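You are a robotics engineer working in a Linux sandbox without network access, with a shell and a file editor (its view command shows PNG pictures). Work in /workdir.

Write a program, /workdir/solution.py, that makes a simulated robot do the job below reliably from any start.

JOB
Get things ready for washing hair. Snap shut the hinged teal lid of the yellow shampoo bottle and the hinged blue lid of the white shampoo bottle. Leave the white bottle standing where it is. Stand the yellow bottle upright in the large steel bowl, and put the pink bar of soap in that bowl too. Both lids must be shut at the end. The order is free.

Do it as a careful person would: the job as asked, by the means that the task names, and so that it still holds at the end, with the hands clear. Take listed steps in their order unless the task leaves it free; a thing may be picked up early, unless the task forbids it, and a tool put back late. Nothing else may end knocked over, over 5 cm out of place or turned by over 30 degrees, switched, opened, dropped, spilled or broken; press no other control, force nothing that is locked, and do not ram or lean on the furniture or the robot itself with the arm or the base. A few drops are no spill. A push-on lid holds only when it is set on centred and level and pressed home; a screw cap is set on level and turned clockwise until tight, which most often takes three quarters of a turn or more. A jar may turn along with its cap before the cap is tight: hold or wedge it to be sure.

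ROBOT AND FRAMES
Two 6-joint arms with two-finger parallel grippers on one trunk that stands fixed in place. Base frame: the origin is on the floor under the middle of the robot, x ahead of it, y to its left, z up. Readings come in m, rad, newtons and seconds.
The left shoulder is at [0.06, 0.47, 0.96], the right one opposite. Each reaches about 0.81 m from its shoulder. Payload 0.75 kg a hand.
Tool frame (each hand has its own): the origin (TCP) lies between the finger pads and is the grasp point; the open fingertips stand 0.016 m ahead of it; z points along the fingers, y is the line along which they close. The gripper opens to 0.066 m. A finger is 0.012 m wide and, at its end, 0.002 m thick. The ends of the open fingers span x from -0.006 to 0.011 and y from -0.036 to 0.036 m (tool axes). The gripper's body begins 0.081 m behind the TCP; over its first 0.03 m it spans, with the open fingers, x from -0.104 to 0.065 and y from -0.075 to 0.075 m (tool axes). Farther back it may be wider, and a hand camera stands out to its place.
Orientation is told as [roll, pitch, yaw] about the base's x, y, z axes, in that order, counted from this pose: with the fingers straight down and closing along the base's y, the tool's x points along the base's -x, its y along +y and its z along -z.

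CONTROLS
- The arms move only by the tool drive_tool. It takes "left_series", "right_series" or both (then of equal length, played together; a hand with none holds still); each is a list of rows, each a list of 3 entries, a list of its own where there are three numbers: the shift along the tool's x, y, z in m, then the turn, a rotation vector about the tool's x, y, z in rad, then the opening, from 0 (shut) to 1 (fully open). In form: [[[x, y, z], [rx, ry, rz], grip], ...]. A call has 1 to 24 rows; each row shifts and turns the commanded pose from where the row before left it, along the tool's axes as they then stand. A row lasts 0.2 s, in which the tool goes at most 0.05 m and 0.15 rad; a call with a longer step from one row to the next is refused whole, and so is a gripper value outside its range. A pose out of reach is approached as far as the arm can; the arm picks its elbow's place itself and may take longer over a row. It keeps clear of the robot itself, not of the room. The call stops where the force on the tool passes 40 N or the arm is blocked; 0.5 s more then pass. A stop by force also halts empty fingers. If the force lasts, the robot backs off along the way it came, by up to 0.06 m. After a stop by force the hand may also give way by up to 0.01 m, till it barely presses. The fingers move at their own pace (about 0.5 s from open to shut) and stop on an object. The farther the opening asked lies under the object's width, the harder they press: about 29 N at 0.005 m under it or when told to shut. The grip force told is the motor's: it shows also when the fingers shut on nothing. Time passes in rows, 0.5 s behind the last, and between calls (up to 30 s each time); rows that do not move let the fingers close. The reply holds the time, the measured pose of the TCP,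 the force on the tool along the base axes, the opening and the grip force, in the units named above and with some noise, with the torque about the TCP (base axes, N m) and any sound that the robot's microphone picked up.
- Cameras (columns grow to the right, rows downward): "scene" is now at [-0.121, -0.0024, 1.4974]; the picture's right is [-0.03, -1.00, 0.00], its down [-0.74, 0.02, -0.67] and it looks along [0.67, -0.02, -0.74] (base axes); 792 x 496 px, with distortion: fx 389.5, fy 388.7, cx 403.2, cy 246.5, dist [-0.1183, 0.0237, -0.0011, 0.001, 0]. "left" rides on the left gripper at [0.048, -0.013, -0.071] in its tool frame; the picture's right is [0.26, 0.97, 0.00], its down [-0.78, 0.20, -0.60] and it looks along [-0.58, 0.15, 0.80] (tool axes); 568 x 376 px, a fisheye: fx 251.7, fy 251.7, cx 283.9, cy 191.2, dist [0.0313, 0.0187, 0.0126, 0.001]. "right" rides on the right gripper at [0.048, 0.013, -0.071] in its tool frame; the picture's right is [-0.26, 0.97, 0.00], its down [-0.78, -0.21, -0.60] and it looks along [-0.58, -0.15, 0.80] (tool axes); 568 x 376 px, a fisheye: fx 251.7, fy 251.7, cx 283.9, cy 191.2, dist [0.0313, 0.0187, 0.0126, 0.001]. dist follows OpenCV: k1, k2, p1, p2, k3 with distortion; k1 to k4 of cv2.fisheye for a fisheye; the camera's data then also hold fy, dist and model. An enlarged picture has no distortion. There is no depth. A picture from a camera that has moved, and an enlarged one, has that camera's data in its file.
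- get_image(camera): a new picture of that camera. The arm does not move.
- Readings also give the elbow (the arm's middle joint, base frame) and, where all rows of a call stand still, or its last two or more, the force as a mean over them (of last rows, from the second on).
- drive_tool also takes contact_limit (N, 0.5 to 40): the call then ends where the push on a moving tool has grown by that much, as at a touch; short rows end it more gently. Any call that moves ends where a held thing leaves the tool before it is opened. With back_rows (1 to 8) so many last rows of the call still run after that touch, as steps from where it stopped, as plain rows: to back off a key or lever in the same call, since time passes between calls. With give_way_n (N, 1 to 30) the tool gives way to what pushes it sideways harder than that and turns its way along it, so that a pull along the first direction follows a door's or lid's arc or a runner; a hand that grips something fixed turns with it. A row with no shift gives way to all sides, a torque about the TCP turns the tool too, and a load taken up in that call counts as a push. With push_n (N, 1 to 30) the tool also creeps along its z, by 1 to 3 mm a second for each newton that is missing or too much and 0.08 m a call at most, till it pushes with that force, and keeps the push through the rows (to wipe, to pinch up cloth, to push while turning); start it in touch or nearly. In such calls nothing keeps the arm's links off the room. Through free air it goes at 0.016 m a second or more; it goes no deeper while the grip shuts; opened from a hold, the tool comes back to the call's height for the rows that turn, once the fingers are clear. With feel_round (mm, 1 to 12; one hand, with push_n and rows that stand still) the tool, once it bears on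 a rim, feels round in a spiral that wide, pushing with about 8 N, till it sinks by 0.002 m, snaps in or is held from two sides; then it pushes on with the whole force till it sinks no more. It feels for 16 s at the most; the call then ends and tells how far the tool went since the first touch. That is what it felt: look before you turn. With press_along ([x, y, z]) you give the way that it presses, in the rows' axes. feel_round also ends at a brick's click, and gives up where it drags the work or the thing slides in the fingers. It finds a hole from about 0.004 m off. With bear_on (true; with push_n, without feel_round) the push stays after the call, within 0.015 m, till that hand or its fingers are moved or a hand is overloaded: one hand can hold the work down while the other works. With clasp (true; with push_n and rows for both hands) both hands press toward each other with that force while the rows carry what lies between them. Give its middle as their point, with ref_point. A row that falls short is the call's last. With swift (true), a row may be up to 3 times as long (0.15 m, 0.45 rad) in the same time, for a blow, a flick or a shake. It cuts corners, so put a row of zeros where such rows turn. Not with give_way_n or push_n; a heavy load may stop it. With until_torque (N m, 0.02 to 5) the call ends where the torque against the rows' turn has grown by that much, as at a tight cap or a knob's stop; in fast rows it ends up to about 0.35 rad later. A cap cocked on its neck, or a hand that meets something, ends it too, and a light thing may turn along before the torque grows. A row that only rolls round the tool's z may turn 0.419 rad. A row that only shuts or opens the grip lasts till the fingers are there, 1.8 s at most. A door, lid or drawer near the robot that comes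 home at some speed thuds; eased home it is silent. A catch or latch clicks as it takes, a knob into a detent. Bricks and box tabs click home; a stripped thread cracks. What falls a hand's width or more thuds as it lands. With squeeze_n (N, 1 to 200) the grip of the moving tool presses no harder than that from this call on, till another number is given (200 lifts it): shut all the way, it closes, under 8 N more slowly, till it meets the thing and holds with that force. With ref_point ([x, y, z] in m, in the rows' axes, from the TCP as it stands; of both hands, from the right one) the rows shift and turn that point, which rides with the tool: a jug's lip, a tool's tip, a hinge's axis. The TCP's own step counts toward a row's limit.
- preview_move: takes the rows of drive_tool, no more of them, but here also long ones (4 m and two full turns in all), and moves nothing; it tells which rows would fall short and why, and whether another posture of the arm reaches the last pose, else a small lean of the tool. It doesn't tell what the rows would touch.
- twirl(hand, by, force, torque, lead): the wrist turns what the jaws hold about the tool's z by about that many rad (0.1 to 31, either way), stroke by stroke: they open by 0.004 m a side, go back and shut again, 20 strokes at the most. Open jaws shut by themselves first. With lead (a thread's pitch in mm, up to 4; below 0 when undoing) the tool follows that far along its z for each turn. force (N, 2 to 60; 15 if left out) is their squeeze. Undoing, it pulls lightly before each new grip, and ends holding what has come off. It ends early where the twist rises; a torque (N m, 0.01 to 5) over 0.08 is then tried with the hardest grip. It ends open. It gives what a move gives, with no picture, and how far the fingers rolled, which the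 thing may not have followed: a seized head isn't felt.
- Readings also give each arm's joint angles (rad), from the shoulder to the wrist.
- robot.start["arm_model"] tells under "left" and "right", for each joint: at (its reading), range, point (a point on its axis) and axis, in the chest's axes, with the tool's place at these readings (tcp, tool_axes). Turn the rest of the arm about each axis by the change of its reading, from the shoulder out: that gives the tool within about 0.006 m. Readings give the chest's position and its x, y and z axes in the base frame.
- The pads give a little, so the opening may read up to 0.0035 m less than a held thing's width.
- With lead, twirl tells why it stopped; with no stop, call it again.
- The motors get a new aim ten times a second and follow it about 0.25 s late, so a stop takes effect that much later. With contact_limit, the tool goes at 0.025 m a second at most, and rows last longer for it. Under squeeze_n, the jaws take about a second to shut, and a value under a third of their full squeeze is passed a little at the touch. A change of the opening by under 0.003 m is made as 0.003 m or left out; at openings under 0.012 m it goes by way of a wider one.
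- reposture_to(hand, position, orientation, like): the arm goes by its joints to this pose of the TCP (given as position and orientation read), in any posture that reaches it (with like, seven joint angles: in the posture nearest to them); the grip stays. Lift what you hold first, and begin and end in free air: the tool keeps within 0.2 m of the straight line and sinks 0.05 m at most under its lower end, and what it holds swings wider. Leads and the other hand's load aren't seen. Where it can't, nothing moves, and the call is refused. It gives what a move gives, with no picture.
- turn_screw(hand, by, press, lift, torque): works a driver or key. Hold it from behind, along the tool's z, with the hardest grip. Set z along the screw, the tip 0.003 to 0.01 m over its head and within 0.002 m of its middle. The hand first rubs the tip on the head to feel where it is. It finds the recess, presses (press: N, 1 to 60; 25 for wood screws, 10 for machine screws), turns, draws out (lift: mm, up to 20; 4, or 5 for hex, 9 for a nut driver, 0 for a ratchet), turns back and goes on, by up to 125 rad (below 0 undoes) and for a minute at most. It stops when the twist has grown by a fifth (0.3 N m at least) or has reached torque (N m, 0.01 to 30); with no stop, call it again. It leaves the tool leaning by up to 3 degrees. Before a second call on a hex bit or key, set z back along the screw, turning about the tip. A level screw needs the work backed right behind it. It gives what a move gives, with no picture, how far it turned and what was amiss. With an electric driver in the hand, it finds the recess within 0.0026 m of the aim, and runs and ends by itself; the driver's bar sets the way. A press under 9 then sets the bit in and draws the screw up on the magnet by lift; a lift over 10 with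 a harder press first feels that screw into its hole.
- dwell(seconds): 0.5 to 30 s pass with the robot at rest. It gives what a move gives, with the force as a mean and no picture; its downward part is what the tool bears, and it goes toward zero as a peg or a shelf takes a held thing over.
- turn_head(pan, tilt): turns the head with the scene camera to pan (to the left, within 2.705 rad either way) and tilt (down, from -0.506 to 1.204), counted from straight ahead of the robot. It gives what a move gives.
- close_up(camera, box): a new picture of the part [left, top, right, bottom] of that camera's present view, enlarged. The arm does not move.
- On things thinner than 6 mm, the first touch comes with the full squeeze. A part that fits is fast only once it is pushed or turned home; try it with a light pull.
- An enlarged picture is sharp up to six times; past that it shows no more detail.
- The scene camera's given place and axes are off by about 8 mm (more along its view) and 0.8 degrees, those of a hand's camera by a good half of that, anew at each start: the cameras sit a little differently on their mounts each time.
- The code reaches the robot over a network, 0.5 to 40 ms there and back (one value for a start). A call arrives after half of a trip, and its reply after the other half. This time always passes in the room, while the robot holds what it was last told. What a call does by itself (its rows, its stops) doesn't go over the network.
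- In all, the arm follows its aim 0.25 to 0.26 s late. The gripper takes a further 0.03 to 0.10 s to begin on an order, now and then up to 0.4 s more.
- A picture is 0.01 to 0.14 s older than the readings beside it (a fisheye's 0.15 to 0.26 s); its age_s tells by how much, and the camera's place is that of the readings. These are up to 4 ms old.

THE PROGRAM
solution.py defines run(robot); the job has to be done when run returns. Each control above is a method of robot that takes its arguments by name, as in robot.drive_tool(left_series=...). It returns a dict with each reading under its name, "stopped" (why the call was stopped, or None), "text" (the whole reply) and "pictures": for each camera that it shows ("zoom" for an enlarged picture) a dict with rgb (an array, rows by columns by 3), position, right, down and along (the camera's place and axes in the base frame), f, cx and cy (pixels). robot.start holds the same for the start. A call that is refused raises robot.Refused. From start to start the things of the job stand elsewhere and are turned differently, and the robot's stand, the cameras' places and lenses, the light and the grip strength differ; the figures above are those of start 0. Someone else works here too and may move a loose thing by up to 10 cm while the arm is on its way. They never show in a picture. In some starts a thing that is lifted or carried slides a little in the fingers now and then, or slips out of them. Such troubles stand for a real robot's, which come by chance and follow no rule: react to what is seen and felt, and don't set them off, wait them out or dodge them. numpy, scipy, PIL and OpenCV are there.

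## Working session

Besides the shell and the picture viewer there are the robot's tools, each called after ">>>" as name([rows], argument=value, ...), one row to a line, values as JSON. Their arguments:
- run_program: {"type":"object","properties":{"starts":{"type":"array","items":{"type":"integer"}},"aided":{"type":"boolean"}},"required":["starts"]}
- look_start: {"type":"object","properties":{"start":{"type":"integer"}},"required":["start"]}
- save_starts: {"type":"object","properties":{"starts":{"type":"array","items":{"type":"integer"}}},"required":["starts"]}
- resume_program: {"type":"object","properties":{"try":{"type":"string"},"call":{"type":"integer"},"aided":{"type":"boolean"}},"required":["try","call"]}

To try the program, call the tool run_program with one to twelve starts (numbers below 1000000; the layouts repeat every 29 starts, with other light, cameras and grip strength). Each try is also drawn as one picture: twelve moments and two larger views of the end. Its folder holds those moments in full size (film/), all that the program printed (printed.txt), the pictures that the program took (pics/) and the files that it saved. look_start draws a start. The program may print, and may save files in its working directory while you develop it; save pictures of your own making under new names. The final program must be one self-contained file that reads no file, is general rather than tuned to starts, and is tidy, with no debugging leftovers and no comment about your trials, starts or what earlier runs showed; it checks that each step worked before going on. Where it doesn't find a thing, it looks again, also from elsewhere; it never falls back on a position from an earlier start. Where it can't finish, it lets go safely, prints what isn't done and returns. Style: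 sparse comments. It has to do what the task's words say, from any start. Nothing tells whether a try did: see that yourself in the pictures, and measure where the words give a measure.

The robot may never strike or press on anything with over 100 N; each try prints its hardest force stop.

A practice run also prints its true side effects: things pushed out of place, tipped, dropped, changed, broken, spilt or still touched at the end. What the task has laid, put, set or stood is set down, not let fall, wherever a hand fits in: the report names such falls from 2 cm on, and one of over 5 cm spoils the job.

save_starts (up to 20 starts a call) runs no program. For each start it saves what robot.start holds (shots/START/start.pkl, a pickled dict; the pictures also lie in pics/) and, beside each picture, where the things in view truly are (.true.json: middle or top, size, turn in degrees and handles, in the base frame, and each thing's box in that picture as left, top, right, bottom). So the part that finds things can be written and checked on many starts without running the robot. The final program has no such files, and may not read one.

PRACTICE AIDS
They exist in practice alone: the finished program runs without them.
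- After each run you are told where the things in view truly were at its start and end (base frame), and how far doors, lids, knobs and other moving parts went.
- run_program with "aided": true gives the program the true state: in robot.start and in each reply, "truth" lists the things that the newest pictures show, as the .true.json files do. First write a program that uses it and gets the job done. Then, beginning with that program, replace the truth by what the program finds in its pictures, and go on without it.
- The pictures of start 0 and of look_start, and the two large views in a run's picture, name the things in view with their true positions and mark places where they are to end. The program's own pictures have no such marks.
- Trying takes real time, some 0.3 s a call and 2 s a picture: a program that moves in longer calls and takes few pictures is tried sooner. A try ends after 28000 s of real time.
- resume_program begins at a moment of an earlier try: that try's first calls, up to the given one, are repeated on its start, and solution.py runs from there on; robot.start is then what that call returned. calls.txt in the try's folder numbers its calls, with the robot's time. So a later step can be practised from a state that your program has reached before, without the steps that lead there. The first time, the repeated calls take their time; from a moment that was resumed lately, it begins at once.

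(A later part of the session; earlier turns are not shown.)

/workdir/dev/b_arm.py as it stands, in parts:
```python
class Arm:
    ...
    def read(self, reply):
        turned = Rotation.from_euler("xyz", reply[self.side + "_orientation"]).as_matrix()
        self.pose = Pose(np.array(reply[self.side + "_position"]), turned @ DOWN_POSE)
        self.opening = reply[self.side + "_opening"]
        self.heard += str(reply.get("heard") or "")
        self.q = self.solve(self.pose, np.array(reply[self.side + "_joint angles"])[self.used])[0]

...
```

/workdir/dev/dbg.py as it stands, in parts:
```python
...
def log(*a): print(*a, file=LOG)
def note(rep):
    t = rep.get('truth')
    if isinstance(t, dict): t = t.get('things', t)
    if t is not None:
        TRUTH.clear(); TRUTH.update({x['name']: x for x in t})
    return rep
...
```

```bash
cd /workdir; ls dev; wc -l dev/*.py; cat dev/build.sh
```

```text
a_head.py
an3.py
an6.py
b_arm.py
build.sh
c_view.py
cols.py
d_shapes.py
dbg.py
dbg_proj.py
e1.py
e2.py
e3.py
e4.py
e5.py
e6.py
e7.py
e8.py
e_eyes.py
f_job.py
finger.pkl
fitbowl.py
fitfinger.py
fitfinger2.py
fitshape.py
fitshape2.py
fitshape3.py
g_run.py
lay.py
lib0.py
mont.py
offline.py
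old_b_arm.py
old_dbg.py
t_fit.py
t_plan.py
   84 dev/a_head.py
   14 dev/an3.py
   15 dev/an6.py
  152 dev/b_arm.py
  120 dev/c_view.py
   25 dev/cols.py
  136 dev/d_shapes.py
   76 dev/dbg.py
   17 dev/dbg_proj.py
   23 dev/e1.py
   36 dev/e2.py
   19 dev/e3.py
   22 dev/e4.py
   25 dev/e5.py
   16 dev/e6.py
   13 dev/e7.py
   29 dev/e8.py
   93 dev/e_eyes.py
  173 dev/f_job.py
   36 dev/fitbowl.py
   46 dev/fitfinger.py
   34 dev/fitfinger2.py
   68 dev/fitshape.py
   45 dev/fitshape2.py
   14 dev/fitshape3.py
   12 dev/g_run.py
   13 dev/lay.py
   94 dev/lib0.py
   11 dev/mont.py
   14 dev/offline.py
  133 dev/old_b_arm.py
   15 dev/old_dbg.py
   23 dev/t_fit.py
   10 dev/t_plan.py
 1656 total
#!/bin/sh
cd /workdir/dev
cat a_head.py c_view.py d_shapes.py b_arm.py e_eyes.py f_job.py g_run.py > ../solution.py
[ "$1" = dbg ] && cat dbg.py >> ../solution.py
python -c "import ast;ast.parse(open('/workdir/solution.py').read())"
```

```bash
cd /workdir/dev; cat a_head.py c_view.py d_shapes.py
```

```text
"""Snap both shampoo lids shut, then put the soap and the yellow bottle into the steel bowl."""
from collections import namedtuple
from itertools import product

import cv2
import numpy as np
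from scipy.optimize import least_squares
from scipy.spatial import cKDTree
from scipy.spatial.transform import Rotation

X, Y, UP = np.eye(3)
DOWN_POSE = np.diag([-1.0, 1.0, -1.0])
TABLE = 0.85
BOWL_FLOOR = TABLE + 0.004
RIM = TABLE + 0.125
BOTTLE_HEIGHT = 0.195
OPENING = 0.066
WRIST = 0.2
REACH = 0.588

Pose = namedtuple("Pose", "p R lid", defaults=[0.0])


class Trouble(Exception):
    """A step that cannot be carried out as things stand."""


def norm(v):
    return np.linalg.norm(v, axis=-1)


def unit(v):
    return np.asarray(v, float) / norm(v)[..., None]


def rot(v):
    return cv2.Rodrigues(np.asarray(v, float))[0]


def rotvec(R):
    return Rotation.from_matrix(R).as_rotvec()


def heading(azimuth):
    return np.stack([np.cos(azimuth), np.sin(azimuth), 0 * azimuth], -1)


def bearing(v):
    return np.arctan2(v[1], v[0])


def wrap(angle, period=2 * np.pi):
    return (angle + period / 2) % period - period / 2


def aim(azimuth, tilt, roll=0.0):
    """Tool axes for fingers that lean from straight down by tilt towards azimuth."""
    return rot(azimuth * UP) @ rot(-tilt * Y) @ DOWN_POSE @ rot(roll * UP)


def put(points, frame):
    return np.asarray(points) @ frame.R.T + frame.p


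def compose(frame, pose):
    return Pose(put(pose.p, frame), frame.R @ pose.R, pose.lid)


def inverse(pose):
    return Pose(-pose.R.T @ pose.p, pose.R.T)


def shifted(pose, by):
    return pose._replace(p=pose.p + by)


def backed(pose, distance):
    return shifted(pose, -distance * pose.R[:, 2])


def lean(pose):
    return np.arccos(np.clip(pose.R[2, 2], -1, 1))


# Hue range in degrees, least saturation and least brightness, after white balance.
COLOURS = {"yellow": (38, 62, 0.38, 0.10), "teal": (158, 202, 0.20, 0.045),
           "blue": (210, 235, 0.33, 0.10), "pink": (322, 358, 0.17, 0.15)}


class View:
    """A picture with its camera."""

    def __init__(self, picture, shift=0.0):
        self.position = np.array(picture["position"], float) + shift
        self.axes = Rotation.from_matrix([picture[k] for k in ("right", "down", "along")]).as_matrix()
        f = picture["f"]
        self.K = np.array([[f, 0, picture["cx"]], [0, picture.get("fy", f), picture["cy"]], [0, 0, 1]], float)
        self.dist = np.array(picture.get("dist", np.zeros(5)), float)
        self.fisheye = picture.get("model") == "fisheye"
        rgb = cv2.GaussianBlur(picture["rgb"].astype(np.float32) / 255, (0, 0), 0.8)
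        self.size = np.array(rgb.shape[1::-1])
        top, low = rgb.max(2), rgb.min(2)
        grey = rgb[(top > 0.25) & (top < 0.97) & (low > 0.72 * top)]
        cast = np.median(grey / grey.mean(1, keepdims=True), 0) if len(grey) > 500 else np.ones(3)
        self.rgb = rgb / cast.astype(np.float32)
        self.hsv = cv2.cvtColor(self.rgb, cv2.COLOR_RGB2HSV)

    def project(self, points):
        x, y, z = np.moveaxis((points - self.position) @ self.axes.T, -1, 0)
        k = self.dist
        if self.fisheye:
            r = np.hypot(x, y) + 1e-9
            t = np.arctan2(r, z)
            gain = t * np.polyval([k[3], k[2], k[1], k[0], 1], t * t) / r
            u, v = x * gain, y * gain
        else:
            x, y = x / np.maximum(z, 1e-3), y / np.maximum(z, 1e-3)
            r2 = x * x + y * y
            gain = np.polyval([k[4], k[1], k[0], 1], r2) + 2 * k[2] * y + 2 * k[3] * x
            u, v = x * gain + k[3] * r2, y * gain + k[2] * r2
        return np.stack([u, v], -1) * np.diag(self.K)[:2] + self.K[:2, 2]

    def rays(self, pixels):
        model = cv2.fisheye if self.fisheye else cv2
        flat = model.undistortPoints(np.reshape(pixels, (-1, 1, 2)).astype(float), self.K, self.dist)[:, 0]
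        rays = np.c_[flat, np.ones(len(flat))] @ self.axes
        return rays / np.linalg.norm(rays, axis=1, keepdims=True)

    def at_height(self, pixels, z):
        rays = self.rays(pixels)
        return self.position + rays * ((z - self.position[2]) / np.minimum(rays[:, 2:], -0.02))

    def scale(self, point):
        """Pixels to a metre at that point."""
        return self.K[0, 0] / np.linalg.norm(point - self.position)

    def sample(self, image, pixels):
        pixels = pixels.astype(np.float32)
        return cv2.remap(image, pixels[..., 0], pixels[..., 1], cv2.INTER_LINEAR, borderMode=cv2.BORDER_REPLICATE)

    def mask(self, colour):
        low, high, saturation, value = COLOURS[colour]
        h, s, v = cv2.split(self.hsv)
        mask = ((h > low) & (h < high) & (s > saturation) & (v > value)).astype(np.uint8)
        square = np.ones((3, 3), np.uint8)
        return cv2.morphologyEx(cv2.morphologyEx(mask, cv2.MORPH_CLOSE, square), cv2.MORPH_OPEN, square)

    def blobs(self, colour):
        """Middles and areas of the patches of a colour, largest first."""
        _, _, stats, middles = cv2.connectedComponentsWithStats(self.mask(colour))
        return [(middles[i], stats[i, 4]) for i in 1 + np.argsort(-stats[1:, 4])]

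    def outline(self, colour, point, radius, count=160):
        """Rays to the edges of the patches of a colour that lie about a point."""
        mask = self.mask(colour)
        soft = cv2.GaussianBlur(mask.astype(np.float32), (0, 0), 1.5)
        slope = np.dstack(np.gradient(soft)[::-1])
        toward = point - self.position
        reach = np.cos(np.arctan(radius / np.linalg.norm(toward)))
        pieces = [c[:, 0] for c in cv2.findContours(mask, cv2.RETR_EXTERNAL, cv2.CHAIN_APPROX_NONE)[0]
                  if cv2.contourArea(c) > (0.008 * self.scale(point)) ** 2]
        pieces = [c for c in pieces if (self.rays(c) @ unit(toward)).max() > reach]
        if not pieces:
            return np.zeros((0, 3))
        edge = np.vstack(pieces)
        edge = edge[np.all((edge > 4) & (edge < self.size - 5), axis=1)]
        if len(edge) < 12:
            return np.zeros((0, 3))
        edge = edge[np.linspace(0, len(edge) - 1, min(count, len(edge))).astype(int)]
        out = -slope[edge[:, 1], edge[:, 0]]
        out /= np.linalg.norm(out, axis=1, keepdims=True) + 1e-9
        steps = np.arange(-3, 4.01, 0.5)
        profile = self.sample(self.rgb, edge[:, None] + steps[:, None] * out[:, None])
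        change = np.linalg.norm(np.diff(profile, axis=1), axis=2) ** 3 + 1e-12
        offset = change @ (steps[1:] - 0.25) / change.sum(1)
        open_air = profile[:, -1].max(1) > 0.16
        return self.rays(edge + offset[:, None] * out)[open_air] if open_air.any() else np.zeros((0, 3))


    def edge_scores(self, wire, shifts, blur, signed):
        """How well a wire of short segments lies on edges of the picture, for each shift of it."""
        light = cv2.GaussianBlur(np.log(self.rgb.mean(2) + 0.05), (0, 0), blur)
        pixels = self.project(wire[:, 0] + shifts[:, None])
        along = unit(self.project(wire[:, 1] + shifts[:, None]) - pixels)
        slope = self.sample(np.dstack(np.gradient(light)[::-1]) * blur, pixels)
        across = slope[..., 1] * along[..., 0] - slope[..., 0] * along[..., 1]
        strength = (0.4 * across if signed else np.abs(across)) - 0.5 * np.abs(np.sum(slope * along, -1))
        return np.tanh(strength / 0.06).mean(1)

    def align(self, wire, spread, signed=False):
        """The shift that lays a wire on the picture's edges, and its score."""
        middle = wire.mean((0, 1))
        along = unit(middle - self.position)
        across = unit(np.cross(self.axes[1], along))
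        depth = 1 if signed else 3
        grid = np.array(list(product(range(-4, 5), repeat=3))) @ [across, np.cross(along, across), depth * along]
        shift, step = np.zeros(3), spread / 4
        while step > 0.0002:
            shifts = shift + step * grid
            scores = self.edge_scores(wire, shifts, max(0.8, 0.5 * step * self.scale(middle)), signed)
            shift, step = shifts[scores.argmax()], step / 2.5
        return shift, scores.max()


def slab(*rings):
    """Corners of a convex body from its rings: height, half length, half width, squareness."""
    circle = heading(np.linspace(0, 2 * np.pi, 32, endpoint=False))[:, :2]
    return np.vstack([np.c_[np.sign(circle) * np.abs(circle) ** (2 / n) * [a, b], np.full(32, z)]
                      for z, a, b, n in rings])


def block(low, high, spacing=0.015):
    return np.array(list(product(*[np.linspace(a, b, int((b - a) / spacing) + 2) for a, b in zip(low, high)])))


def skin(corners):
    """Points all over a slab, some 8 mm apart."""
    rings = corners.reshape(-1, 32, 3)
    rings = np.concatenate([[rings[0] * [0, 0, 1]], rings, [rings[-1] * [0, 0, 1]]])
    return np.vstack([np.linspace(a, b, int(norm(b - a).max() / 0.008) + 2).reshape(-1, 3)
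                      for a, b in zip(rings, rings[1:])])


def ring(radius, z=0.0, count=72):
    angle = np.linspace(0, 2 * np.pi, count, endpoint=False)
    return radius * heading(angle[:, None] + [0, 0.01]) + z * UP


# A bottle's frame lies in the top of its cap; its x points from the hinge to the lid's tab.
HINGE = np.array([-0.021, 0, 0.001])
CAP = slab((-0.015, 0.0202, 0.0202, 2), (0, 0.0202, 0.0202, 2))
LID = slab((-0.0016, 0.0202, 0.0202, 2), (0.0083, 0.0202, 0.0202, 2))
TAB = block((0.015, -0.0068, 0.0007), (0.0241, 0.0068, 0.0034))
SHOULDER = (-0.0403, 0.0196, 0.031, 2.4)
BODY = slab((-0.194, 0.016, 0.029, 2.8), (-0.1886, 0.0216, 0.0375, 2.8), (-0.0556, 0.0216, 0.0375, 2.8),
            (-0.0477, 0.0201, 0.0361, 2.8), SHOULDER)
NECK = slab(SHOULDER, (-0.016, 0.016, 0.016, 2))
SOAP = slab(*[(0.003 * np.sign(a) + 0.012 * np.sin(a), 0.031 + 0.012 * np.cos(a), 0.015 + 0.012 * np.cos(a), 3.6)
              for a in np.radians([-90, -65, -35, -1, 1, 35, 65, 90])])
# The bowl's frame lies in the middle of its rim.
RIM_WIRE = np.vstack([ring(0.1297), ring(0.1225, -0.0035)])
BOWL = np.vstack([ring(0.1228 * np.cos(a), -0.0117 - 0.1228 * np.sin(a), 120)[:, 0]
                  for a in np.linspace(-0.07, 1.1, 24)] + [ring(0.13, 0, 120)[:, 0]])
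# The outline of an open finger as its hand's camera sees it.
FINGER_EDGE = np.array([[0.0134, 0.0495, -0.012], [0.0088, 0.0336, 0.0164],
                        [-0.0008, 0.0331, 0.0152], [-0.0179, 0.0379, -0.03]])
FINGER_WIRE = np.array([(a + (b - a) * (part + np.array([[0], [0.01 * side]]))) * [1, side, 1]
                        for side in (-1, 1) for a, b in zip(FINGER_EDGE, FINGER_EDGE[1:])
                        for part in np.linspace(0.1, 0.9, 10)])
PAD = np.array([0.003, 0.0, 0.0])
COLOURS_OF = {"white bottle": ("blue",), "yellow bottle": ("teal", "yellow"), "soap": ("pink",)}


def parts(colour, pose):
    """The convex parts of that colour, in the base frame."""
    if colour in ("pink", "yellow"):
        return [put(part, pose) for part in ([SOAP] if colour == "pink" else [BODY, NECK])]
    swing = Pose(HINGE, rot(-pose.lid * Y))
    return [put(part, pose) for part in (CAP, put(LID - HINGE, swing), put(TAB - HINGE, swing))]


def surface(name, pose):
    if name == "bowl":
        return put(BOWL, pose)
    if name == "soap":
        return put(skin(SOAP), pose)
    lid = put(np.vstack([skin(LID), TAB]) - HINGE, Pose(HINGE, rot(-pose.lid * Y)))
    return put(np.vstack([skin(BODY), skin(NECK), skin(CAP), lid]), pose)


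def hand_points(sign):
    """Fingers, slide, cameras and wrist of a hand, in its tool frame."""
    fingers = [(0.003 + x * (0.005 + 0.021 * s), side * (0.033 + y * (0.002 + 0.024 * min(s, 0.8))), 0.016 - 0.071 * s)
               for s in np.linspace(0, 1, 8) for x in (-1, 0, 1) for y in (0, 1) for side in (-1, 1)]
    camera = [(x, y - 0.013 * sign, z) for y in (-0.01, 0, 0.01) for x, z in
              ((0.045, -0.078), (0.058, -0.066), (0.068, -0.078), (0.056, -0.091))]
    return np.vstack([fingers, camera, block((-0.028, -0.075, -0.111), (0.03, 0.075, -0.081)),
                      block((-0.112, -0.024, -0.15), (-0.05, 0.024, -0.1)),
                      block((-0.035, -0.04, -0.24), (0.035, 0.04, -0.12), 0.02)])


def floor_height(offsets):
    """Height of the bowl's inside at these offsets from its middle."""
    radius = np.minimum(norm(offsets[..., :2]), 0.1227)
    return np.maximum(BOWL_FLOOR, RIM - 0.0117 - np.sqrt(0.1228 ** 2 - radius ** 2))


def outside(points, corners):
    """Signed distance of plane points from the convex hull of corners."""
    hull = corners[cv2.convexHull(corners.astype(np.float32), returnPoints=False)[:, 0]]
    side = np.roll(hull, -1, 0) - hull
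    normal = side[:, ::-1] * [1, -1] / (norm(side)[:, None] + 1e-12)
    return (points @ normal.T - np.sum(hull * normal, 1)).max(1)


def fit(views, name, guesses, slack):
    """The pose whose outline matches the views best, and the share of edge points that agree with it.

    slack tells how far a guess may be off: three shifts, three turns and the lid's angle.
    """
    sightings = []
    for view, colour in product(views, COLOURS_OF[name]):
        corners = np.vstack([part for guess in guesses for part in parts(colour, guess)])
        middle = (corners.min(0) + corners.max(0)) / 2
        rays = view.outline(colour, middle, 0.6 * norm(corners - middle).max() + slack[0])
        if len(rays) < 20:
            continue
        along = unit(middle - view.position)
        across = unit(np.cross(view.axes[1], along))
        frame, depth = np.c_[across, np.cross(along, across), along], norm(middle - view.position)
        sightings.append((view.position, colour, frame, depth, rays[rays @ along > 0.3]))
    if not any(colour == COLOURS_OF[name][0] for _, colour, *_ in sightings):
        return None, 0.0

    def flat(vectors, frame):
        local = vectors @ frame
        return local[:, :2] / np.maximum(local[:, 2:], 0.005)

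    def gaps(pose):
        return np.concatenate([depth * np.min([outside(flat(rays, frame), flat(part - eye, frame))
                                               for part in parts(colour, pose)], 0)
                               for eye, colour, frame, depth, rays in sightings])

    def moved(guess, x):
        x = x * slack
        return Pose(guess.p + x[:3], rot(x[3:6]) @ guess.R, guess.lid + x[6])

    def residuals(x, guess, width):
        gap = gaps(moved(guess, x)) / width
        return np.r_[np.sign(gap) * np.sqrt(np.log1p(gap ** 2) * 40 * len(sightings) / len(gap)), x]

    tries = [(guess, np.zeros(7)) for guess in guesses]
    for width, keep in ((0.008, 4), (0.0025, 2), (0.0008, 1)):
        results = [(least_squares(residuals, x, args=(guess, width), max_nfev=10, ftol=1e-3), guess)
                   for guess, x in tries]
        tries = [(guess, result.x) for result, guess in sorted(results, key=lambda r: r[0].cost)[:keep]]
    pose = moved(*tries[0])
    return pose, np.mean(np.abs(gaps(pose)) < 0.0016)
```

```bash
cd /workdir/dev; cat b_arm.py e_eyes.py
```

```text
class Arm:
    """One arm: its kinematics, and moves that lead the joints through their friction."""

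    def __init__(self, robot, side):
        self.robot, self.side = robot, side
        self.sign = 1 if side == "left" else -1
        model, chest = robot.start["arm_model"][side], np.array(robot.start["chest position"])
        self.used = [i for i, (low, high) in enumerate(model["range"]) if high > low]
        self.q0 = np.array(model["at"])[self.used]
        self.low, self.high = np.array(model["range"])[self.used].T
        self.points = np.array(model["point"])[self.used] + chest
        self.axes = unit(np.array(model["axis"])[self.used])
        self.tool0 = Pose(model["tcp"] + chest, Rotation.from_matrix(np.transpose(model["tool_axes"])).as_matrix())
        self.shoulder = self.points[1]
        self.body = hand_points(self.sign)
        self.grip, self.heard = 1.0, ""
        self.read(robot.start)
        self.command, self.lead = self.q, np.zeros(6)

    def read(self, reply):
        turned = Rotation.from_euler("xyz", reply[self.side + "_orientation"]).as_matrix()
        self.pose = Pose(np.array(reply[self.side + "_position"]), turned @ DOWN_POSE)
        self.opening = reply[self.side + "_opening"]
        self.heard += str(reply.get("heard") or "")
        self.q = self.solve(self.pose, np.array(reply[self.side + "_joint angles"])[self.used])[0]

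    def chain(self, q):
        """The tool's pose, and each joint's axis and place."""
        R, t, axes, points = np.eye(3), np.zeros(3), [], []
        for axis, point, turn in zip(self.axes, self.points, q - self.q0):
            axes.append(R @ axis)
            points.append(R @ point + t)
            R = R @ rot(axis * turn)
            t = points[-1] - R @ point
        return compose(Pose(t, R), self.tool0), np.array(axes), np.array(points)

    def tool(self, q):
        return self.chain(q)[0]

    def solve(self, goal, q):
        for _ in range(40):
            tool, axes, points = self.chain(q)
            error = np.r_[goal.p - tool.p, WRIST * rotvec(goal.R @ tool.R.T)]
            if norm(error) < 1e-4:
                break
            J = np.vstack([np.cross(axes, tool.p - points).T, WRIST * axes.T])
            step = np.linalg.solve(J.T @ J + 2e-5 * np.eye(6), J.T @ error)
            q = np.clip(q + step * min(1.0, 0.4 / np.abs(step).max()), self.low, self.high)
        return q, norm(error)

    def stretch(self, pose):
        return norm(backed(pose, WRIST).p - self.shoulder)

    def azimuth(self, point):
        return bearing(point - self.shoulder)

    def posture(self, pose):
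        """Joint angles for a pose, with the forearm rolled least; None if out of reach."""
        if not 0.2 < self.stretch(pose) < REACH + 0.008:
            return None
        wrist = backed(pose, WRIST).p
        q = np.array([-self.sign * self.azimuth(wrist), 0, 1.2, 0, 0, 0])
        for _ in range(7):
            straight, axes, points = self.chain(q)
            q[:3] += np.clip(np.linalg.solve(np.cross(axes[:3], points[4] - points[:3]).T, wrist - points[4]), -0.5, 0.5)
        a, b, c = Rotation.from_matrix(straight.R.T @ pose.R @ rot(1e-4 * Y)).as_euler("ZYZ")
        signs = np.sign(np.sum(axes[3:] * straight.R.T[[2, 1, 2]], 1))
        both = [np.r_[q[:3], wrap(signs * angles)] for angles in ((a, b, c), (a + np.pi, -b, c + np.pi))]
        both = [q for q in both if np.all((q > self.low + 0.1) & (q < self.high - 0.1))]
        return min(both, key=lambda q: abs(q[3]) + 0.5 * abs(q[5]), default=None)

    def straight(self, way, q, step=0.03, turn=0.11):
        """Joint angles along straight lines through the poses of way."""
        track, last = [], self.tool(q)
        for goal in way:
            swing = rotvec(goal.R @ last.R.T)
            count = int(max(norm(goal.p - last.p) / step, norm(swing) / turn)) + 1
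            for part in np.arange(1, count + 1) / count:
                q, miss = self.solve(Pose(last.p + part * (goal.p - last.p), rot(part * swing) @ last.R), q)
                if miss > 0.003:
                    raise Trouble(f"the {self.side} arm cannot reach there")
                track.append(q)
            last = goal
        return track

    def jointwise(self, postures, step):
        """Joint angles along straight lines in joint space."""
        track, last = [], self.q
        for q in postures:
            count = int(np.max(np.abs(q - last) / [step / 0.7, step / 0.7, step / 0.5, 0.14, 0.11, 0.14])) + 1
            track += list(np.linspace(last, q, count + 1)[1:])
            last = q
        return track

    def friction(self, q):
        """Each joint's sag and the half-width of its dead band."""
        tool, _, points = self.chain(q)
        levers = (np.array([points[2], points[4], tool.p]) - self.shoulder) @ heading(self.azimuth(points[4]))
        lever = levers @ [0.35, 0.4, 0.25]
        return (np.array([0, 40 * lever, 0, 0, 3, 0]) / 1000,
                np.array([3.5, 10.5 + 23 * lever, 8.5, 4.5, 5, 4.5]) / 1000)

    def send(self, commands, **options):
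        """Drive the commanded pose through these joint angles."""
        rows, (p, R, _) = [], self.tool(self.command)
        for goal in map(self.tool, commands):
            swing = rotvec(R.T @ goal.R)
            count = int(max(norm(goal.p - p) / 0.048, norm(swing) / 0.145)) + 1
            for _ in range(count):
                rows.append([(R.T @ (goal.p - p) / count).tolist(), (swing / count).tolist(), self.grip])
                R = R @ rot(swing / count)
            p = goal.p
        for first in range(0, len(rows), 24):
            reply = self.robot.drive_tool(**{self.side + "_series": rows[first:first + 24]}, **options)
            self.read(reply)
            if reply["stopped"]:
                sag, band = self.friction(self.q)
                self.command, self.lead = self.q, np.clip(sag / band, -1, 1)
                raise Trouble(f"the {self.side} arm was stopped: {reply['stopped']}")
        self.command = commands[-1]

    def follow(self, track, touching=False):
        commands, last, lead = [], self.q, self.lead
        for i, q in enumerate(track):
            ahead = track[min(i + 1, len(track) - 1)] - last
            lead = np.where(np.abs(ahead) > 0.002, np.sign(ahead), lead)
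            sag, band = self.friction(q)
            if i == 0 and np.any(np.abs(lead - self.lead)[:3] > 0.5) and not touching:
                commands.append(self.q - sag + 0.9 * lead * band)
            commands.append(q - sag + lead * band)
            last = q
        self.lead = lead
        self.send(commands + commands[-1:])
        if not touching:
            self.command = self.q - sag + lead * band

    def move(self, *way, step=0.03, within=None, touching=False):
        """Straight moves through the poses; with within, the last is corrected until it is that near."""
        self.follow(self.straight(way, self.q, step), touching)
        for _ in range(2):
            if within and norm(self.pose.p - way[-1].p) > within:
                self.follow(self.straight(way[-1:], self.q, step))

    def nudge(self, by):
        """Shift the commanded pose, whatever the hand bears on."""
        self.send([self.solve(shifted(self.tool(self.command), by), self.command)[0]])

    def set_grip(self, grip):
        self.grip = grip
        self.send([self.command] * 3)


class Eyes:
    """Finds the things, and keeps their last known poses."""

    def __init__(self, robot, arms):
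        self.robot = robot
        self.arms = {arm.side: arm for arm in arms}
        self.things = {}
        self.scene_shift = np.zeros(3)
        self.mounts = {side: (np.zeros(3), 0.5) for side in self.arms}
        for side, picture in robot.start["pictures"].items():
            if side in self.arms:
                self.check_mount(self.arms[side], picture)

    def check_mount(self, arm, picture):
        """Learn from the open fingertips where the hand's camera really sits."""
        if arm.opening > OPENING - 0.001:
            shift, score = View(picture).align(put(FINGER_WIRE, arm.pose), 0.014, signed=True)
            if score > self.mounts[arm.side][1]:
                self.mounts[arm.side] = (-arm.pose.R.T @ shift, score)

    def view(self, camera, box=None):
        reply = self.robot.get_image(camera=camera) if box is None else self.robot.close_up(camera=camera, box=box)
        picture = reply["pictures"][camera if box is None else "zoom"]
        if camera == "scene":
            return View(picture, self.scene_shift)
        arm = self.arms[camera]
        arm.read(reply)
        if box is None and self.mounts[camera][1] < 0.8:
            self.check_mount(arm, picture)
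        return View(picture, arm.pose.R @ self.mounts[camera][0])

    def zoom(self, camera, view, points, margin):
        pixels, margin = view.project(points), margin * view.scale(points.mean(0))
        box = np.r_[np.maximum(pixels.min(0) - margin, 0), np.minimum(pixels.max(0) + margin, view.size - 1)]
        if np.any(box[2:] - box[:2] < 12):
            return view
        return self.view(camera, box.astype(int).tolist())

    def find_bowl(self, view):
        """Locate the rim; as its height is known, that also corrects the scene camera."""
        places = np.array(list(product(np.arange(0.25, 0.8, 0.005), np.arange(-0.45, 0.45, 0.005), [RIM])))
        middle = places[view.edge_scores(ring(0.126), places, 1.2, False).argmax()]
        shift, score = self.zoom("scene", view, RIM_WIRE[:, 0] + middle, 0.015).align(RIM_WIRE + middle, 0.012)
        if score < 0.42:
            return None
        correction = -shift[2] * UP
        self.scene_shift = self.scene_shift + correction
        view.position += correction
        return Pose(middle + shift + correction, np.eye(3))

    def find(self, name, camera, view):
        """Search a view for a thing that stands or lies on the table or in the bowl."""
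        soap = name == "soap"
        height = TABLE + (0.017 if soap else BOTTLE_HEIGHT + 0.001)
        tip = {"soap": 0.1, "white bottle": 0.015, "yellow bottle": 0.08}[name]
        slack = np.array([0.03, 0.03, 0.004, tip, tip, 1, 0.5])
        if camera != "scene":
            slack[2:5] = 0.02, 0.1, 0.1
        for pixel, area in view.blobs(COLOURS_OF[name][0])[:4]:
            p = view.at_height(pixel, height + 0.005)[0] - 0.005 * UP
            if area < (0.016 * view.scale(p)) ** 2 or not (0.15 < p[0] < 0.85 and abs(p[1]) < 0.7):
                continue
            guesses = [Pose(p, rot(yaw * UP), lid) for yaw in np.arange(4 if soap else 8) * np.pi / 4
                       for lid in ([0] if soap else [0.1, 1.8])]
            outline = np.vstack([part for colour in COLOURS_OF[name] for part in parts(colour, guesses[0])])
            close = self.zoom(camera, view, outline, 0.045)
            known = self.things.get(name)
            for tries in ([known] if known and norm(known.p - p) < 0.06 else []), guesses:
                pose, quality = fit([close], name, tries, slack) if tries else (None, 0)
                if quality > 0.55:
                    return pose
        return None

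    def survey(self, names):
        """Look for things with the scene camera; returns those that were not found."""
        view = self.view("scene")
        for name in names:
            pose = self.find_bowl(view) if name == "bowl" else self.find(name, "scene", view)
            if pose:
                self.things[name] = pose
                names = [other for other in names if other != name]
        return names

    def look(self, arm, name, expected=None, slack=(0.015, 0.015, 0.015, 0.08, 0.08, 0.15, 0.4)):
        """Measure a thing that should be near a hand, with that hand's camera."""
        expected = expected or self.things[name]
        pose, quality = fit([self.view(arm.side)], name, [expected], np.array(slack))
        if quality < 0.45 or norm(pose.p - expected.p) > 0.035:
            raise Trouble(f"the {name} is not where it was")
        self.things[name] = pose
        return pose
```

```bash
cd /workdir/dev; cat f_job.py g_run.py dbg.py
```

```text
def level(pose):
    """The same place and heading, upright."""
    return pose._replace(R=rot(bearing(pose.R[:, 0]) * UP))


def hand_at(point, R, local=PAD):
    """The tool pose that brings a point of the hand to a point in the room."""
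    return Pose(point - R @ local, R)


def cheapest(options, what):
    cost, choice = min(options, key=lambda option: option[0], default=(np.inf, None))
    if cost == np.inf:
        raise Trouble(f"there is no safe way to {what}")
    return choice


class Room:
    """The known things as obstacles, for checking and choosing motions."""

    def __init__(self, things, without=()):
        clouds = [surface(name, pose) for name, pose in things.items() if name not in without]
        self.tree = cKDTree(np.vstack(clouds + [np.zeros(3)]))

    def clearance(self, arm, track, load=None):
        gap = 0.06
        for q in track:
            tool, _, joints = arm.chain(q)
            body = put(arm.body if load is None else np.vstack([arm.body, load]), tool)
            gap = min(gap, self.tree.query(body, distance_upper_bound=0.06)[0].min(),
                      self.tree.query(np.linspace(joints[2], joints[4], 10), distance_upper_bound=0.1)[0].min() - 0.045,
                      put(arm.body[arm.body[:, 2] < -0.03], tool)[:, 2].min() - TABLE)
        return gap

    def cost(self, arm, way, margin, load=None):
        """How awkward it is to drive through way; infinite if out of reach or too near anything."""
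        q = arm.posture(way[0]) if max(map(arm.stretch, way)) < REACH else None
        if q is None:
            return np.inf
        try:
            track = np.array([q] + arm.straight(way[1:], q, 0.03, 0.2))
        except Trouble:
            return np.inf
        gap = self.clearance(arm, track, load)
        if gap < margin:
            return np.inf
        return (40 * max(0, margin + 0.018 - gap) + 2 * max(0, 0.35 - np.abs(track[:, 4]).min())
                + 0.3 * np.ptp(track[:, 3]) + 2 * max(0, 0.85 - track[:, 2].min())
                + max(0, np.abs(track[:, 3:]).max() - 2.0))

    def travel(self, arm, goal, load=None):
        """Go to a distant pose by the joints, raising the arm as far as the things require."""
        q = arm.posture(goal)
        if q is None:
            raise Trouble(f"the {arm.side} arm cannot reach there")
        wanted = min(0.045, self.clearance(arm, [arm.q, q], load) - 0.004)
        routes = []
        for lift in (0, 0.12, 0.25, 0.4, 0.6):
            up = np.array([0, -lift, 0, 0, 0, 0])
            track = arm.jointwise([arm.q + up, q + up, q] if lift else [q], 0.04 if load is None else 0.028)
            routes.append((self.clearance(arm, track, load), track))
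            if routes[-1][0] >= wanted:
                break
        gap, track = max(routes, key=lambda route: route[0])
        if gap < min(wanted, 0.01):
            raise Trouble(f"the {arm.side} arm has no clear way")
        arm.follow(track)
        if norm(arm.pose.p - goal.p) > 0.01 or norm(rotvec(arm.pose.R @ goal.R.T)) > 0.06:
            arm.move(goal)


class Job:
    def __init__(self, robot):
        self.robot = robot
        self.left, self.right = self.arms = Arm(robot, "left"), Arm(robot, "right")
        self.eyes = Eyes(robot, self.arms)
        self.things = self.eyes.things
        self.snapped = set()

    def room(self, *without):
        return Room(self.things, without)

    def nearer_arm(self, name):
        return min(self.arms, key=lambda arm: norm(self.things[name].p - arm.shoulder))

    def park(self, arm):
        goal = Pose(np.array([0.25, 0.52 * arm.sign, 1.2]), aim(0, 0))
        if norm(arm.pose.p - goal.p) > 0.02:
            self.room().travel(arm, goal)

    def close_in(self, arm, name, goal_for, distances):
        """Approach along the fingers, measuring the thing anew at each distance."""
        self.room().travel(arm, backed(goal_for(self.things[name]), distances[0]))
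        for distance in distances[1:]:
            arm.move(backed(goal_for(self.eyes.look(arm, name)), distance), step=0.015, within=0.003)

    # The lids

    @staticmethod
    def sweep_way(bottle, azimuth, tilt):
        """Poses in which the open hand's rear finger swings the lid over."""
        bottle = level(bottle)
        off = wrap(azimuth - bearing(bottle.R[:, 0]))
        side = -1 if off > 0 else 1
        R = aim(azimuth, tilt, side * 0.35 * abs(np.sin(off)))
        past = np.interp(abs(off), [0.8, 2.2], [0, 0.016]) * heading(azimuth)
        near_edge = side * np.interp(abs(off), [1.4, 1.85], [0, 0.018])
        return [hand_at(put(HINGE + [ahead, near_edge, height], bottle) + past, R, PAD + [0, -side * OPENING / 2, 0.016])
                for ahead, height in ((-0.036, 0.012), (-0.01, 0.025), (0.01, 0.027), (0.026, 0.021))]

    def plan_sweep(self, arm, name):
        bottle = self.things[name]
        lid_open, lid_shut = self.room(), Room({**self.things, name: bottle._replace(lid=0)})
        options = []
        for swing, tilt in product(np.radians(np.arange(-100, 101, 10)), np.radians([55, 66])):
            azimuth = arm.azimuth(bottle.p) + swing
            off = abs(wrap(azimuth - bearing(bottle.R[:, 0])))
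            if off < 2.3:
                way = self.sweep_way(bottle, azimuth, tilt)
                cost = lid_open.cost(arm, [backed(way[0], 0.07), way[0]], 0.004) + lid_shut.cost(arm, way, 0.003)
                options.append((cost + 0.25 * swing ** 2 + 0.5 * off ** 2, (azimuth, tilt)))
        return cheapest(options, f"swing the {name}'s lid")

    def sweep(self, arm, name):
        plan = self.plan_sweep(arm, name)
        self.close_in(arm, name, lambda bottle: self.sweep_way(bottle, *plan)[0], (0.07, 0.025, 0))
        arm.move(*self.sweep_way(self.things[name], *plan)[1:], step=0.006)
        arm.move(shifted(backed(arm.pose, 0.025), 0.03 * UP))
        self.things[name] = self.things[name]._replace(lid=0.3)

    @staticmethod
    def press_way(bottle, R, lever):
        return [hand_at(put(HINGE + [ahead, 0, height], level(bottle)), R, np.array([0.009, 0, 0.016]))
                for ahead, height in ((0.026, 0.06), (0.026, 0.032), (lever, 0.016))]

    def plan_press(self, arm, name):
        bottle, others = self.things[name], self.room(name)
        options = []
        for swing, tilt in product(np.radians([0, -20, 20]), np.radians([25, 33, 41, 49, 57])):
            R = aim(arm.azimuth(bottle.p) + swing, tilt)
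            options.append((others.cost(arm, self.press_way(bottle, R, 0.035), 0.015) + abs(swing) + tilt, R))
        return cheapest(options, f"press the {name}'s lid")

    def press(self, arm, name, lever):
        R = self.plan_press(arm, name)
        self.room().travel(arm, self.press_way(self.things[name], R, lever)[0])
        if self.eyes.look(arm, name).lid > 0.65:
            raise Trouble(f"the {name}'s lid has not swung over")
        arm.grip, arm.heard = 0.0, ""
        arm.move(self.press_way(self.things[name], R, lever)[1], step=0.01, within=0.002)
        above, _, touch = self.press_way(self.eyes.look(arm, name), R, lever)
        arm.move(touch, step=0.005, touching=True)
        try:
            for _ in range(14):
                if "click" in arm.heard or arm.pose.p[2] < touch.p[2] - 0.018:
                    break
                arm.nudge(-0.004 * UP + 0.4 * (touch.p - arm.pose.p) * [1, 1, 0])
        finally:
            if "click" in arm.heard:
                self.snapped.add(name)
            arm.move(above, step=0.012, touching=True)
            arm.set_grip(1.0)
        if name not in self.snapped:
            raise Trouble(f"the {name}'s lid did not click")
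        self.things[name] = self.things[name]._replace(lid=0.0)

    def shut(self, name, attempt):
        arm = self.nearer_arm(name)
        if self.things[name].lid > 0.6:
            self.sweep(arm, name)
        self.press(arm, name, 0.035 + 0.003 * (attempt % 2))


def run(robot):
    job = Job(robot)
    for arm in job.arms: job.park(arm)
    robot.turn_head(pan=0, tilt=0.8)
    print(job.eyes.survey(["bowl", "white bottle", "yellow bottle", "soap"]))
    for name in ("white bottle", "yellow bottle"):
        try: job.shut(name, 0)
        except Trouble as t: print(name, t)
        job.park(job.nearer_arm(name))
    print(job.eyes.survey(["bowl", "white bottle", "yellow bottle", "soap"]))


import sys, pickle, time, traceback
np.set_printoptions(precision=3, suppress=True, linewidth=220)
TRUTH = {}
NAMES = {'soap': 'bar of soap', 'yellow bottle': 'junior shampoo bottle', 'white bottle': 'shampoo bottle', 'bowl': 'steel mixing bowl'}
LOG = open('log.txt', 'w', buffering=1) if __name__ != '__main__' else sys.stdout
def log(*a): print(*a, file=LOG)
def note(rep):
    t = rep.get('truth')
    if isinstance(t, dict): t = t.get('things', t)
    if t is not None:
        TRUTH.clear(); TRUTH.update({x['name']: x for x in t})
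    return rep
def tstate():
    out = []
    for k, n in NAMES.items():
        t = TRUTH.get(n); l = TRUTH.get(n + ' flip lid')
        if t and k != 'white bottle': out.append(f"{k[0]}{t['centre']} y{t['yaw']:.0f} t{t['tilt']}")
        if t and k == 'white bottle' and t['tilt']: out.append(f"wtilt {t['tilt']}")
        if l: out.append(f"{k[0]}lid {l['now']}")
    return ' '.join(out)
class Spy:
    def __init__(self, robot): self.r = robot; self.start = note(robot.start); self.Refused = robot.Refused; self.last = robot.start; self.n = 0
    def __getattr__(self, k):
        f = getattr(self.r, k)
        def g(*a, **kw):
            self.last = note(f(*a, **kw)); self.n += 1
            if self.last.get('stopped') or self.last.get('heard'): log(f'  !! call {self.n}', self.last.get('stopped'), self.last.get('heard'), self.last['left_force'], self.last['right_force'])
            return self.last
        return g
_follow = Arm.follow
def follow(self, track, *a, **k):
    _follow(self, track, *a, **k); g = self.tool(track[-1]); r = self.robot.last
    log(f"  #{self.robot.n} {self.side[0]} t={r['t']} to", g.p, 'err', np.round((self.pose.p - g.p) * 1e3, 1), f"{np.degrees(norm(rotvec(self.pose.R @ g.R.T))):.1f}d F", np.round(r[self.side + '_force']), 'q', np.round(self.q[2:], 2), 'dq %.2f' % np.abs(self.q - track[-1]).max(), 'op', self.opening, tstate())
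Arm.follow = follow
_nudge = Arm.nudge
def nudge(self, by):
    _nudge(self, by); log(f'  #{self.robot.n} nudge', self.pose.p * 1e3, np.round(self.robot.last[self.side + '_force']), tstate())
Arm.nudge = nudge
def true_pose(name):
    t = TRUTH.get(NAMES[name]); l = TRUTH.get(NAMES[name] + ' flip lid')
    if l:
        ax = unit(l['axis']); u = unit(np.cross(UP, ax)); return np.array(l['pivot']) + .021 * u - .001 * UP, bearing(u), l['now']
    if t and name == 'soap': return np.array(t['centre']), np.radians(t['yaw']), 0
    if t and name != 'bowl': return np.array(t['centre']) + .098 * UP, np.radians(t['yaw'] - 90), None
_fit = fit; COUNT = [0]
def fit(views, name, guesses, slack):
    t0 = time.time(); pose, q = _fit(views, name, guesses, slack); COUNT[0] += 1; tp = true_pose(name)
    if pose is None: log(f'  fit{COUNT[0]} {name}: nothing')
    else: log(f'  fit{COUNT[0]} {name} q={q:.2f} p', pose.p, f'yaw {np.degrees(bearing(pose.R[:, 0])):.0f} up', np.round(np.degrees(pose.R[:2, 2]), 1), f'lid {np.degrees(pose.lid):.0f} moved', np.round((pose.p - guesses[0].p) * 1e3, 1), *(('| err', np.round((pose.p - tp[0]) * 1e3, 1), f'{np.degrees(wrap(bearing(pose.R[:, 0]) - tp[1], np.pi)):.1f}d lid', tp[2]) if tp else ()), f'{time.time() - t0:.1f}s')
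    ims = []
    for view in views:
        im = (np.clip(view.rgb, 0, 1) ** .7 * 255).astype(np.uint8)[:, :, ::-1].copy(); P = pose or guesses[0]
        for c in COLOURS_OF[name]:
            for part in parts(c, P): cv2.polylines(im, [cv2.convexHull((np.clip(view.project(part), -3e3, 3e3) * 16).astype(np.int32))], True, (0, 0, 255), 1, cv2.LINE_AA, 4)
            pts = np.vstack(parts(c, P)); r = view.outline(c, pts.mean(0), .6 * norm(pts - pts.mean(0)).max() + slack[0])
            for u in view.project(view.position + r): cv2.circle(im, tuple(np.round(u).astype(int)), 1, (0, 255, 0), -1)
        ims.append(cv2.resize(im, (568, 376)))
    cv2.imwrite(f'fit{COUNT[0]:02d}.jpg', np.vstack(ims))
    return pose, q
def traced(cls, *names):
    for n in names:
        def wrap_(f, n=n):
            def g(self, *a, **k):
                t0 = time.time(); log(f'> {n}', *[x for x in a if isinstance(x, (str, int, float))])
                try: r = f(self, *a, **k)
                except Trouble as e: log(f'< {n} TROUBLE {e}'); raise
                if n.startswith(('plan', 'find_bowl')): log(f'< {n} {time.time() - t0:.1f}s', str(r).replace('\n', '')[:330])
                return r
            return g
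        setattr(cls, n, wrap_(getattr(cls, n)))
traced(Job, *[n for n, f in vars(Job).items() if callable(f) and not isinstance(f, staticmethod) and n not in ('__init__', 'room', 'nearer_arm', 'park', 'close_in', 'in_bowl', 'undone')])
traced(Eyes, 'find_bowl')
_run = run
def run(robot):
    try: _run(Spy(robot))
    except Exception: log(traceback.format_exc()); raise
```

```bash
cd /workdir/dev; python - <<'E'
import re
s=open('e_eyes.py').read()
s=s.replace("        arm.read(reply)\n        if box is None and","        if box is None and")
open('e_eyes.py','w').write(s)
s=open('dbg.py').read()
s=s.replace("""            self.last = note(f(*a, **kw)); self.n += 1
            if self.last.get('stopped') or self.last.get('heard'): log(f'  !! call {self.n}', self.last.get('stopped'), self.last.get('heard'), self.last['left_force'], self.last['right_force'])
            return self.last
""","""            rep = note(f(*a, **kw)); self.n += 1
            if 'left_force' in rep: self.last = rep
            if rep.get('stopped') or rep.get('heard'): log(f'  !! call {self.n}', rep.get('stopped'), rep.get('heard'), self.last['left_force'], self.last['right_force'])
            return rep
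""")
s=s.replace("except Exception: log(traceback.format_exc()); raise","except Exception as e: log(traceback.format_exc()); print('CRASH', repr(e))")
open('dbg.py','w').write(s)
E
./build.sh dbg; ls /workdir; ls /workdir/runs | tail -5
```

```text
dev
pics
runs
shots
solution.py
start0
summ.py
012_start0
012_start7
013_start0
013_start23
013_start25
```

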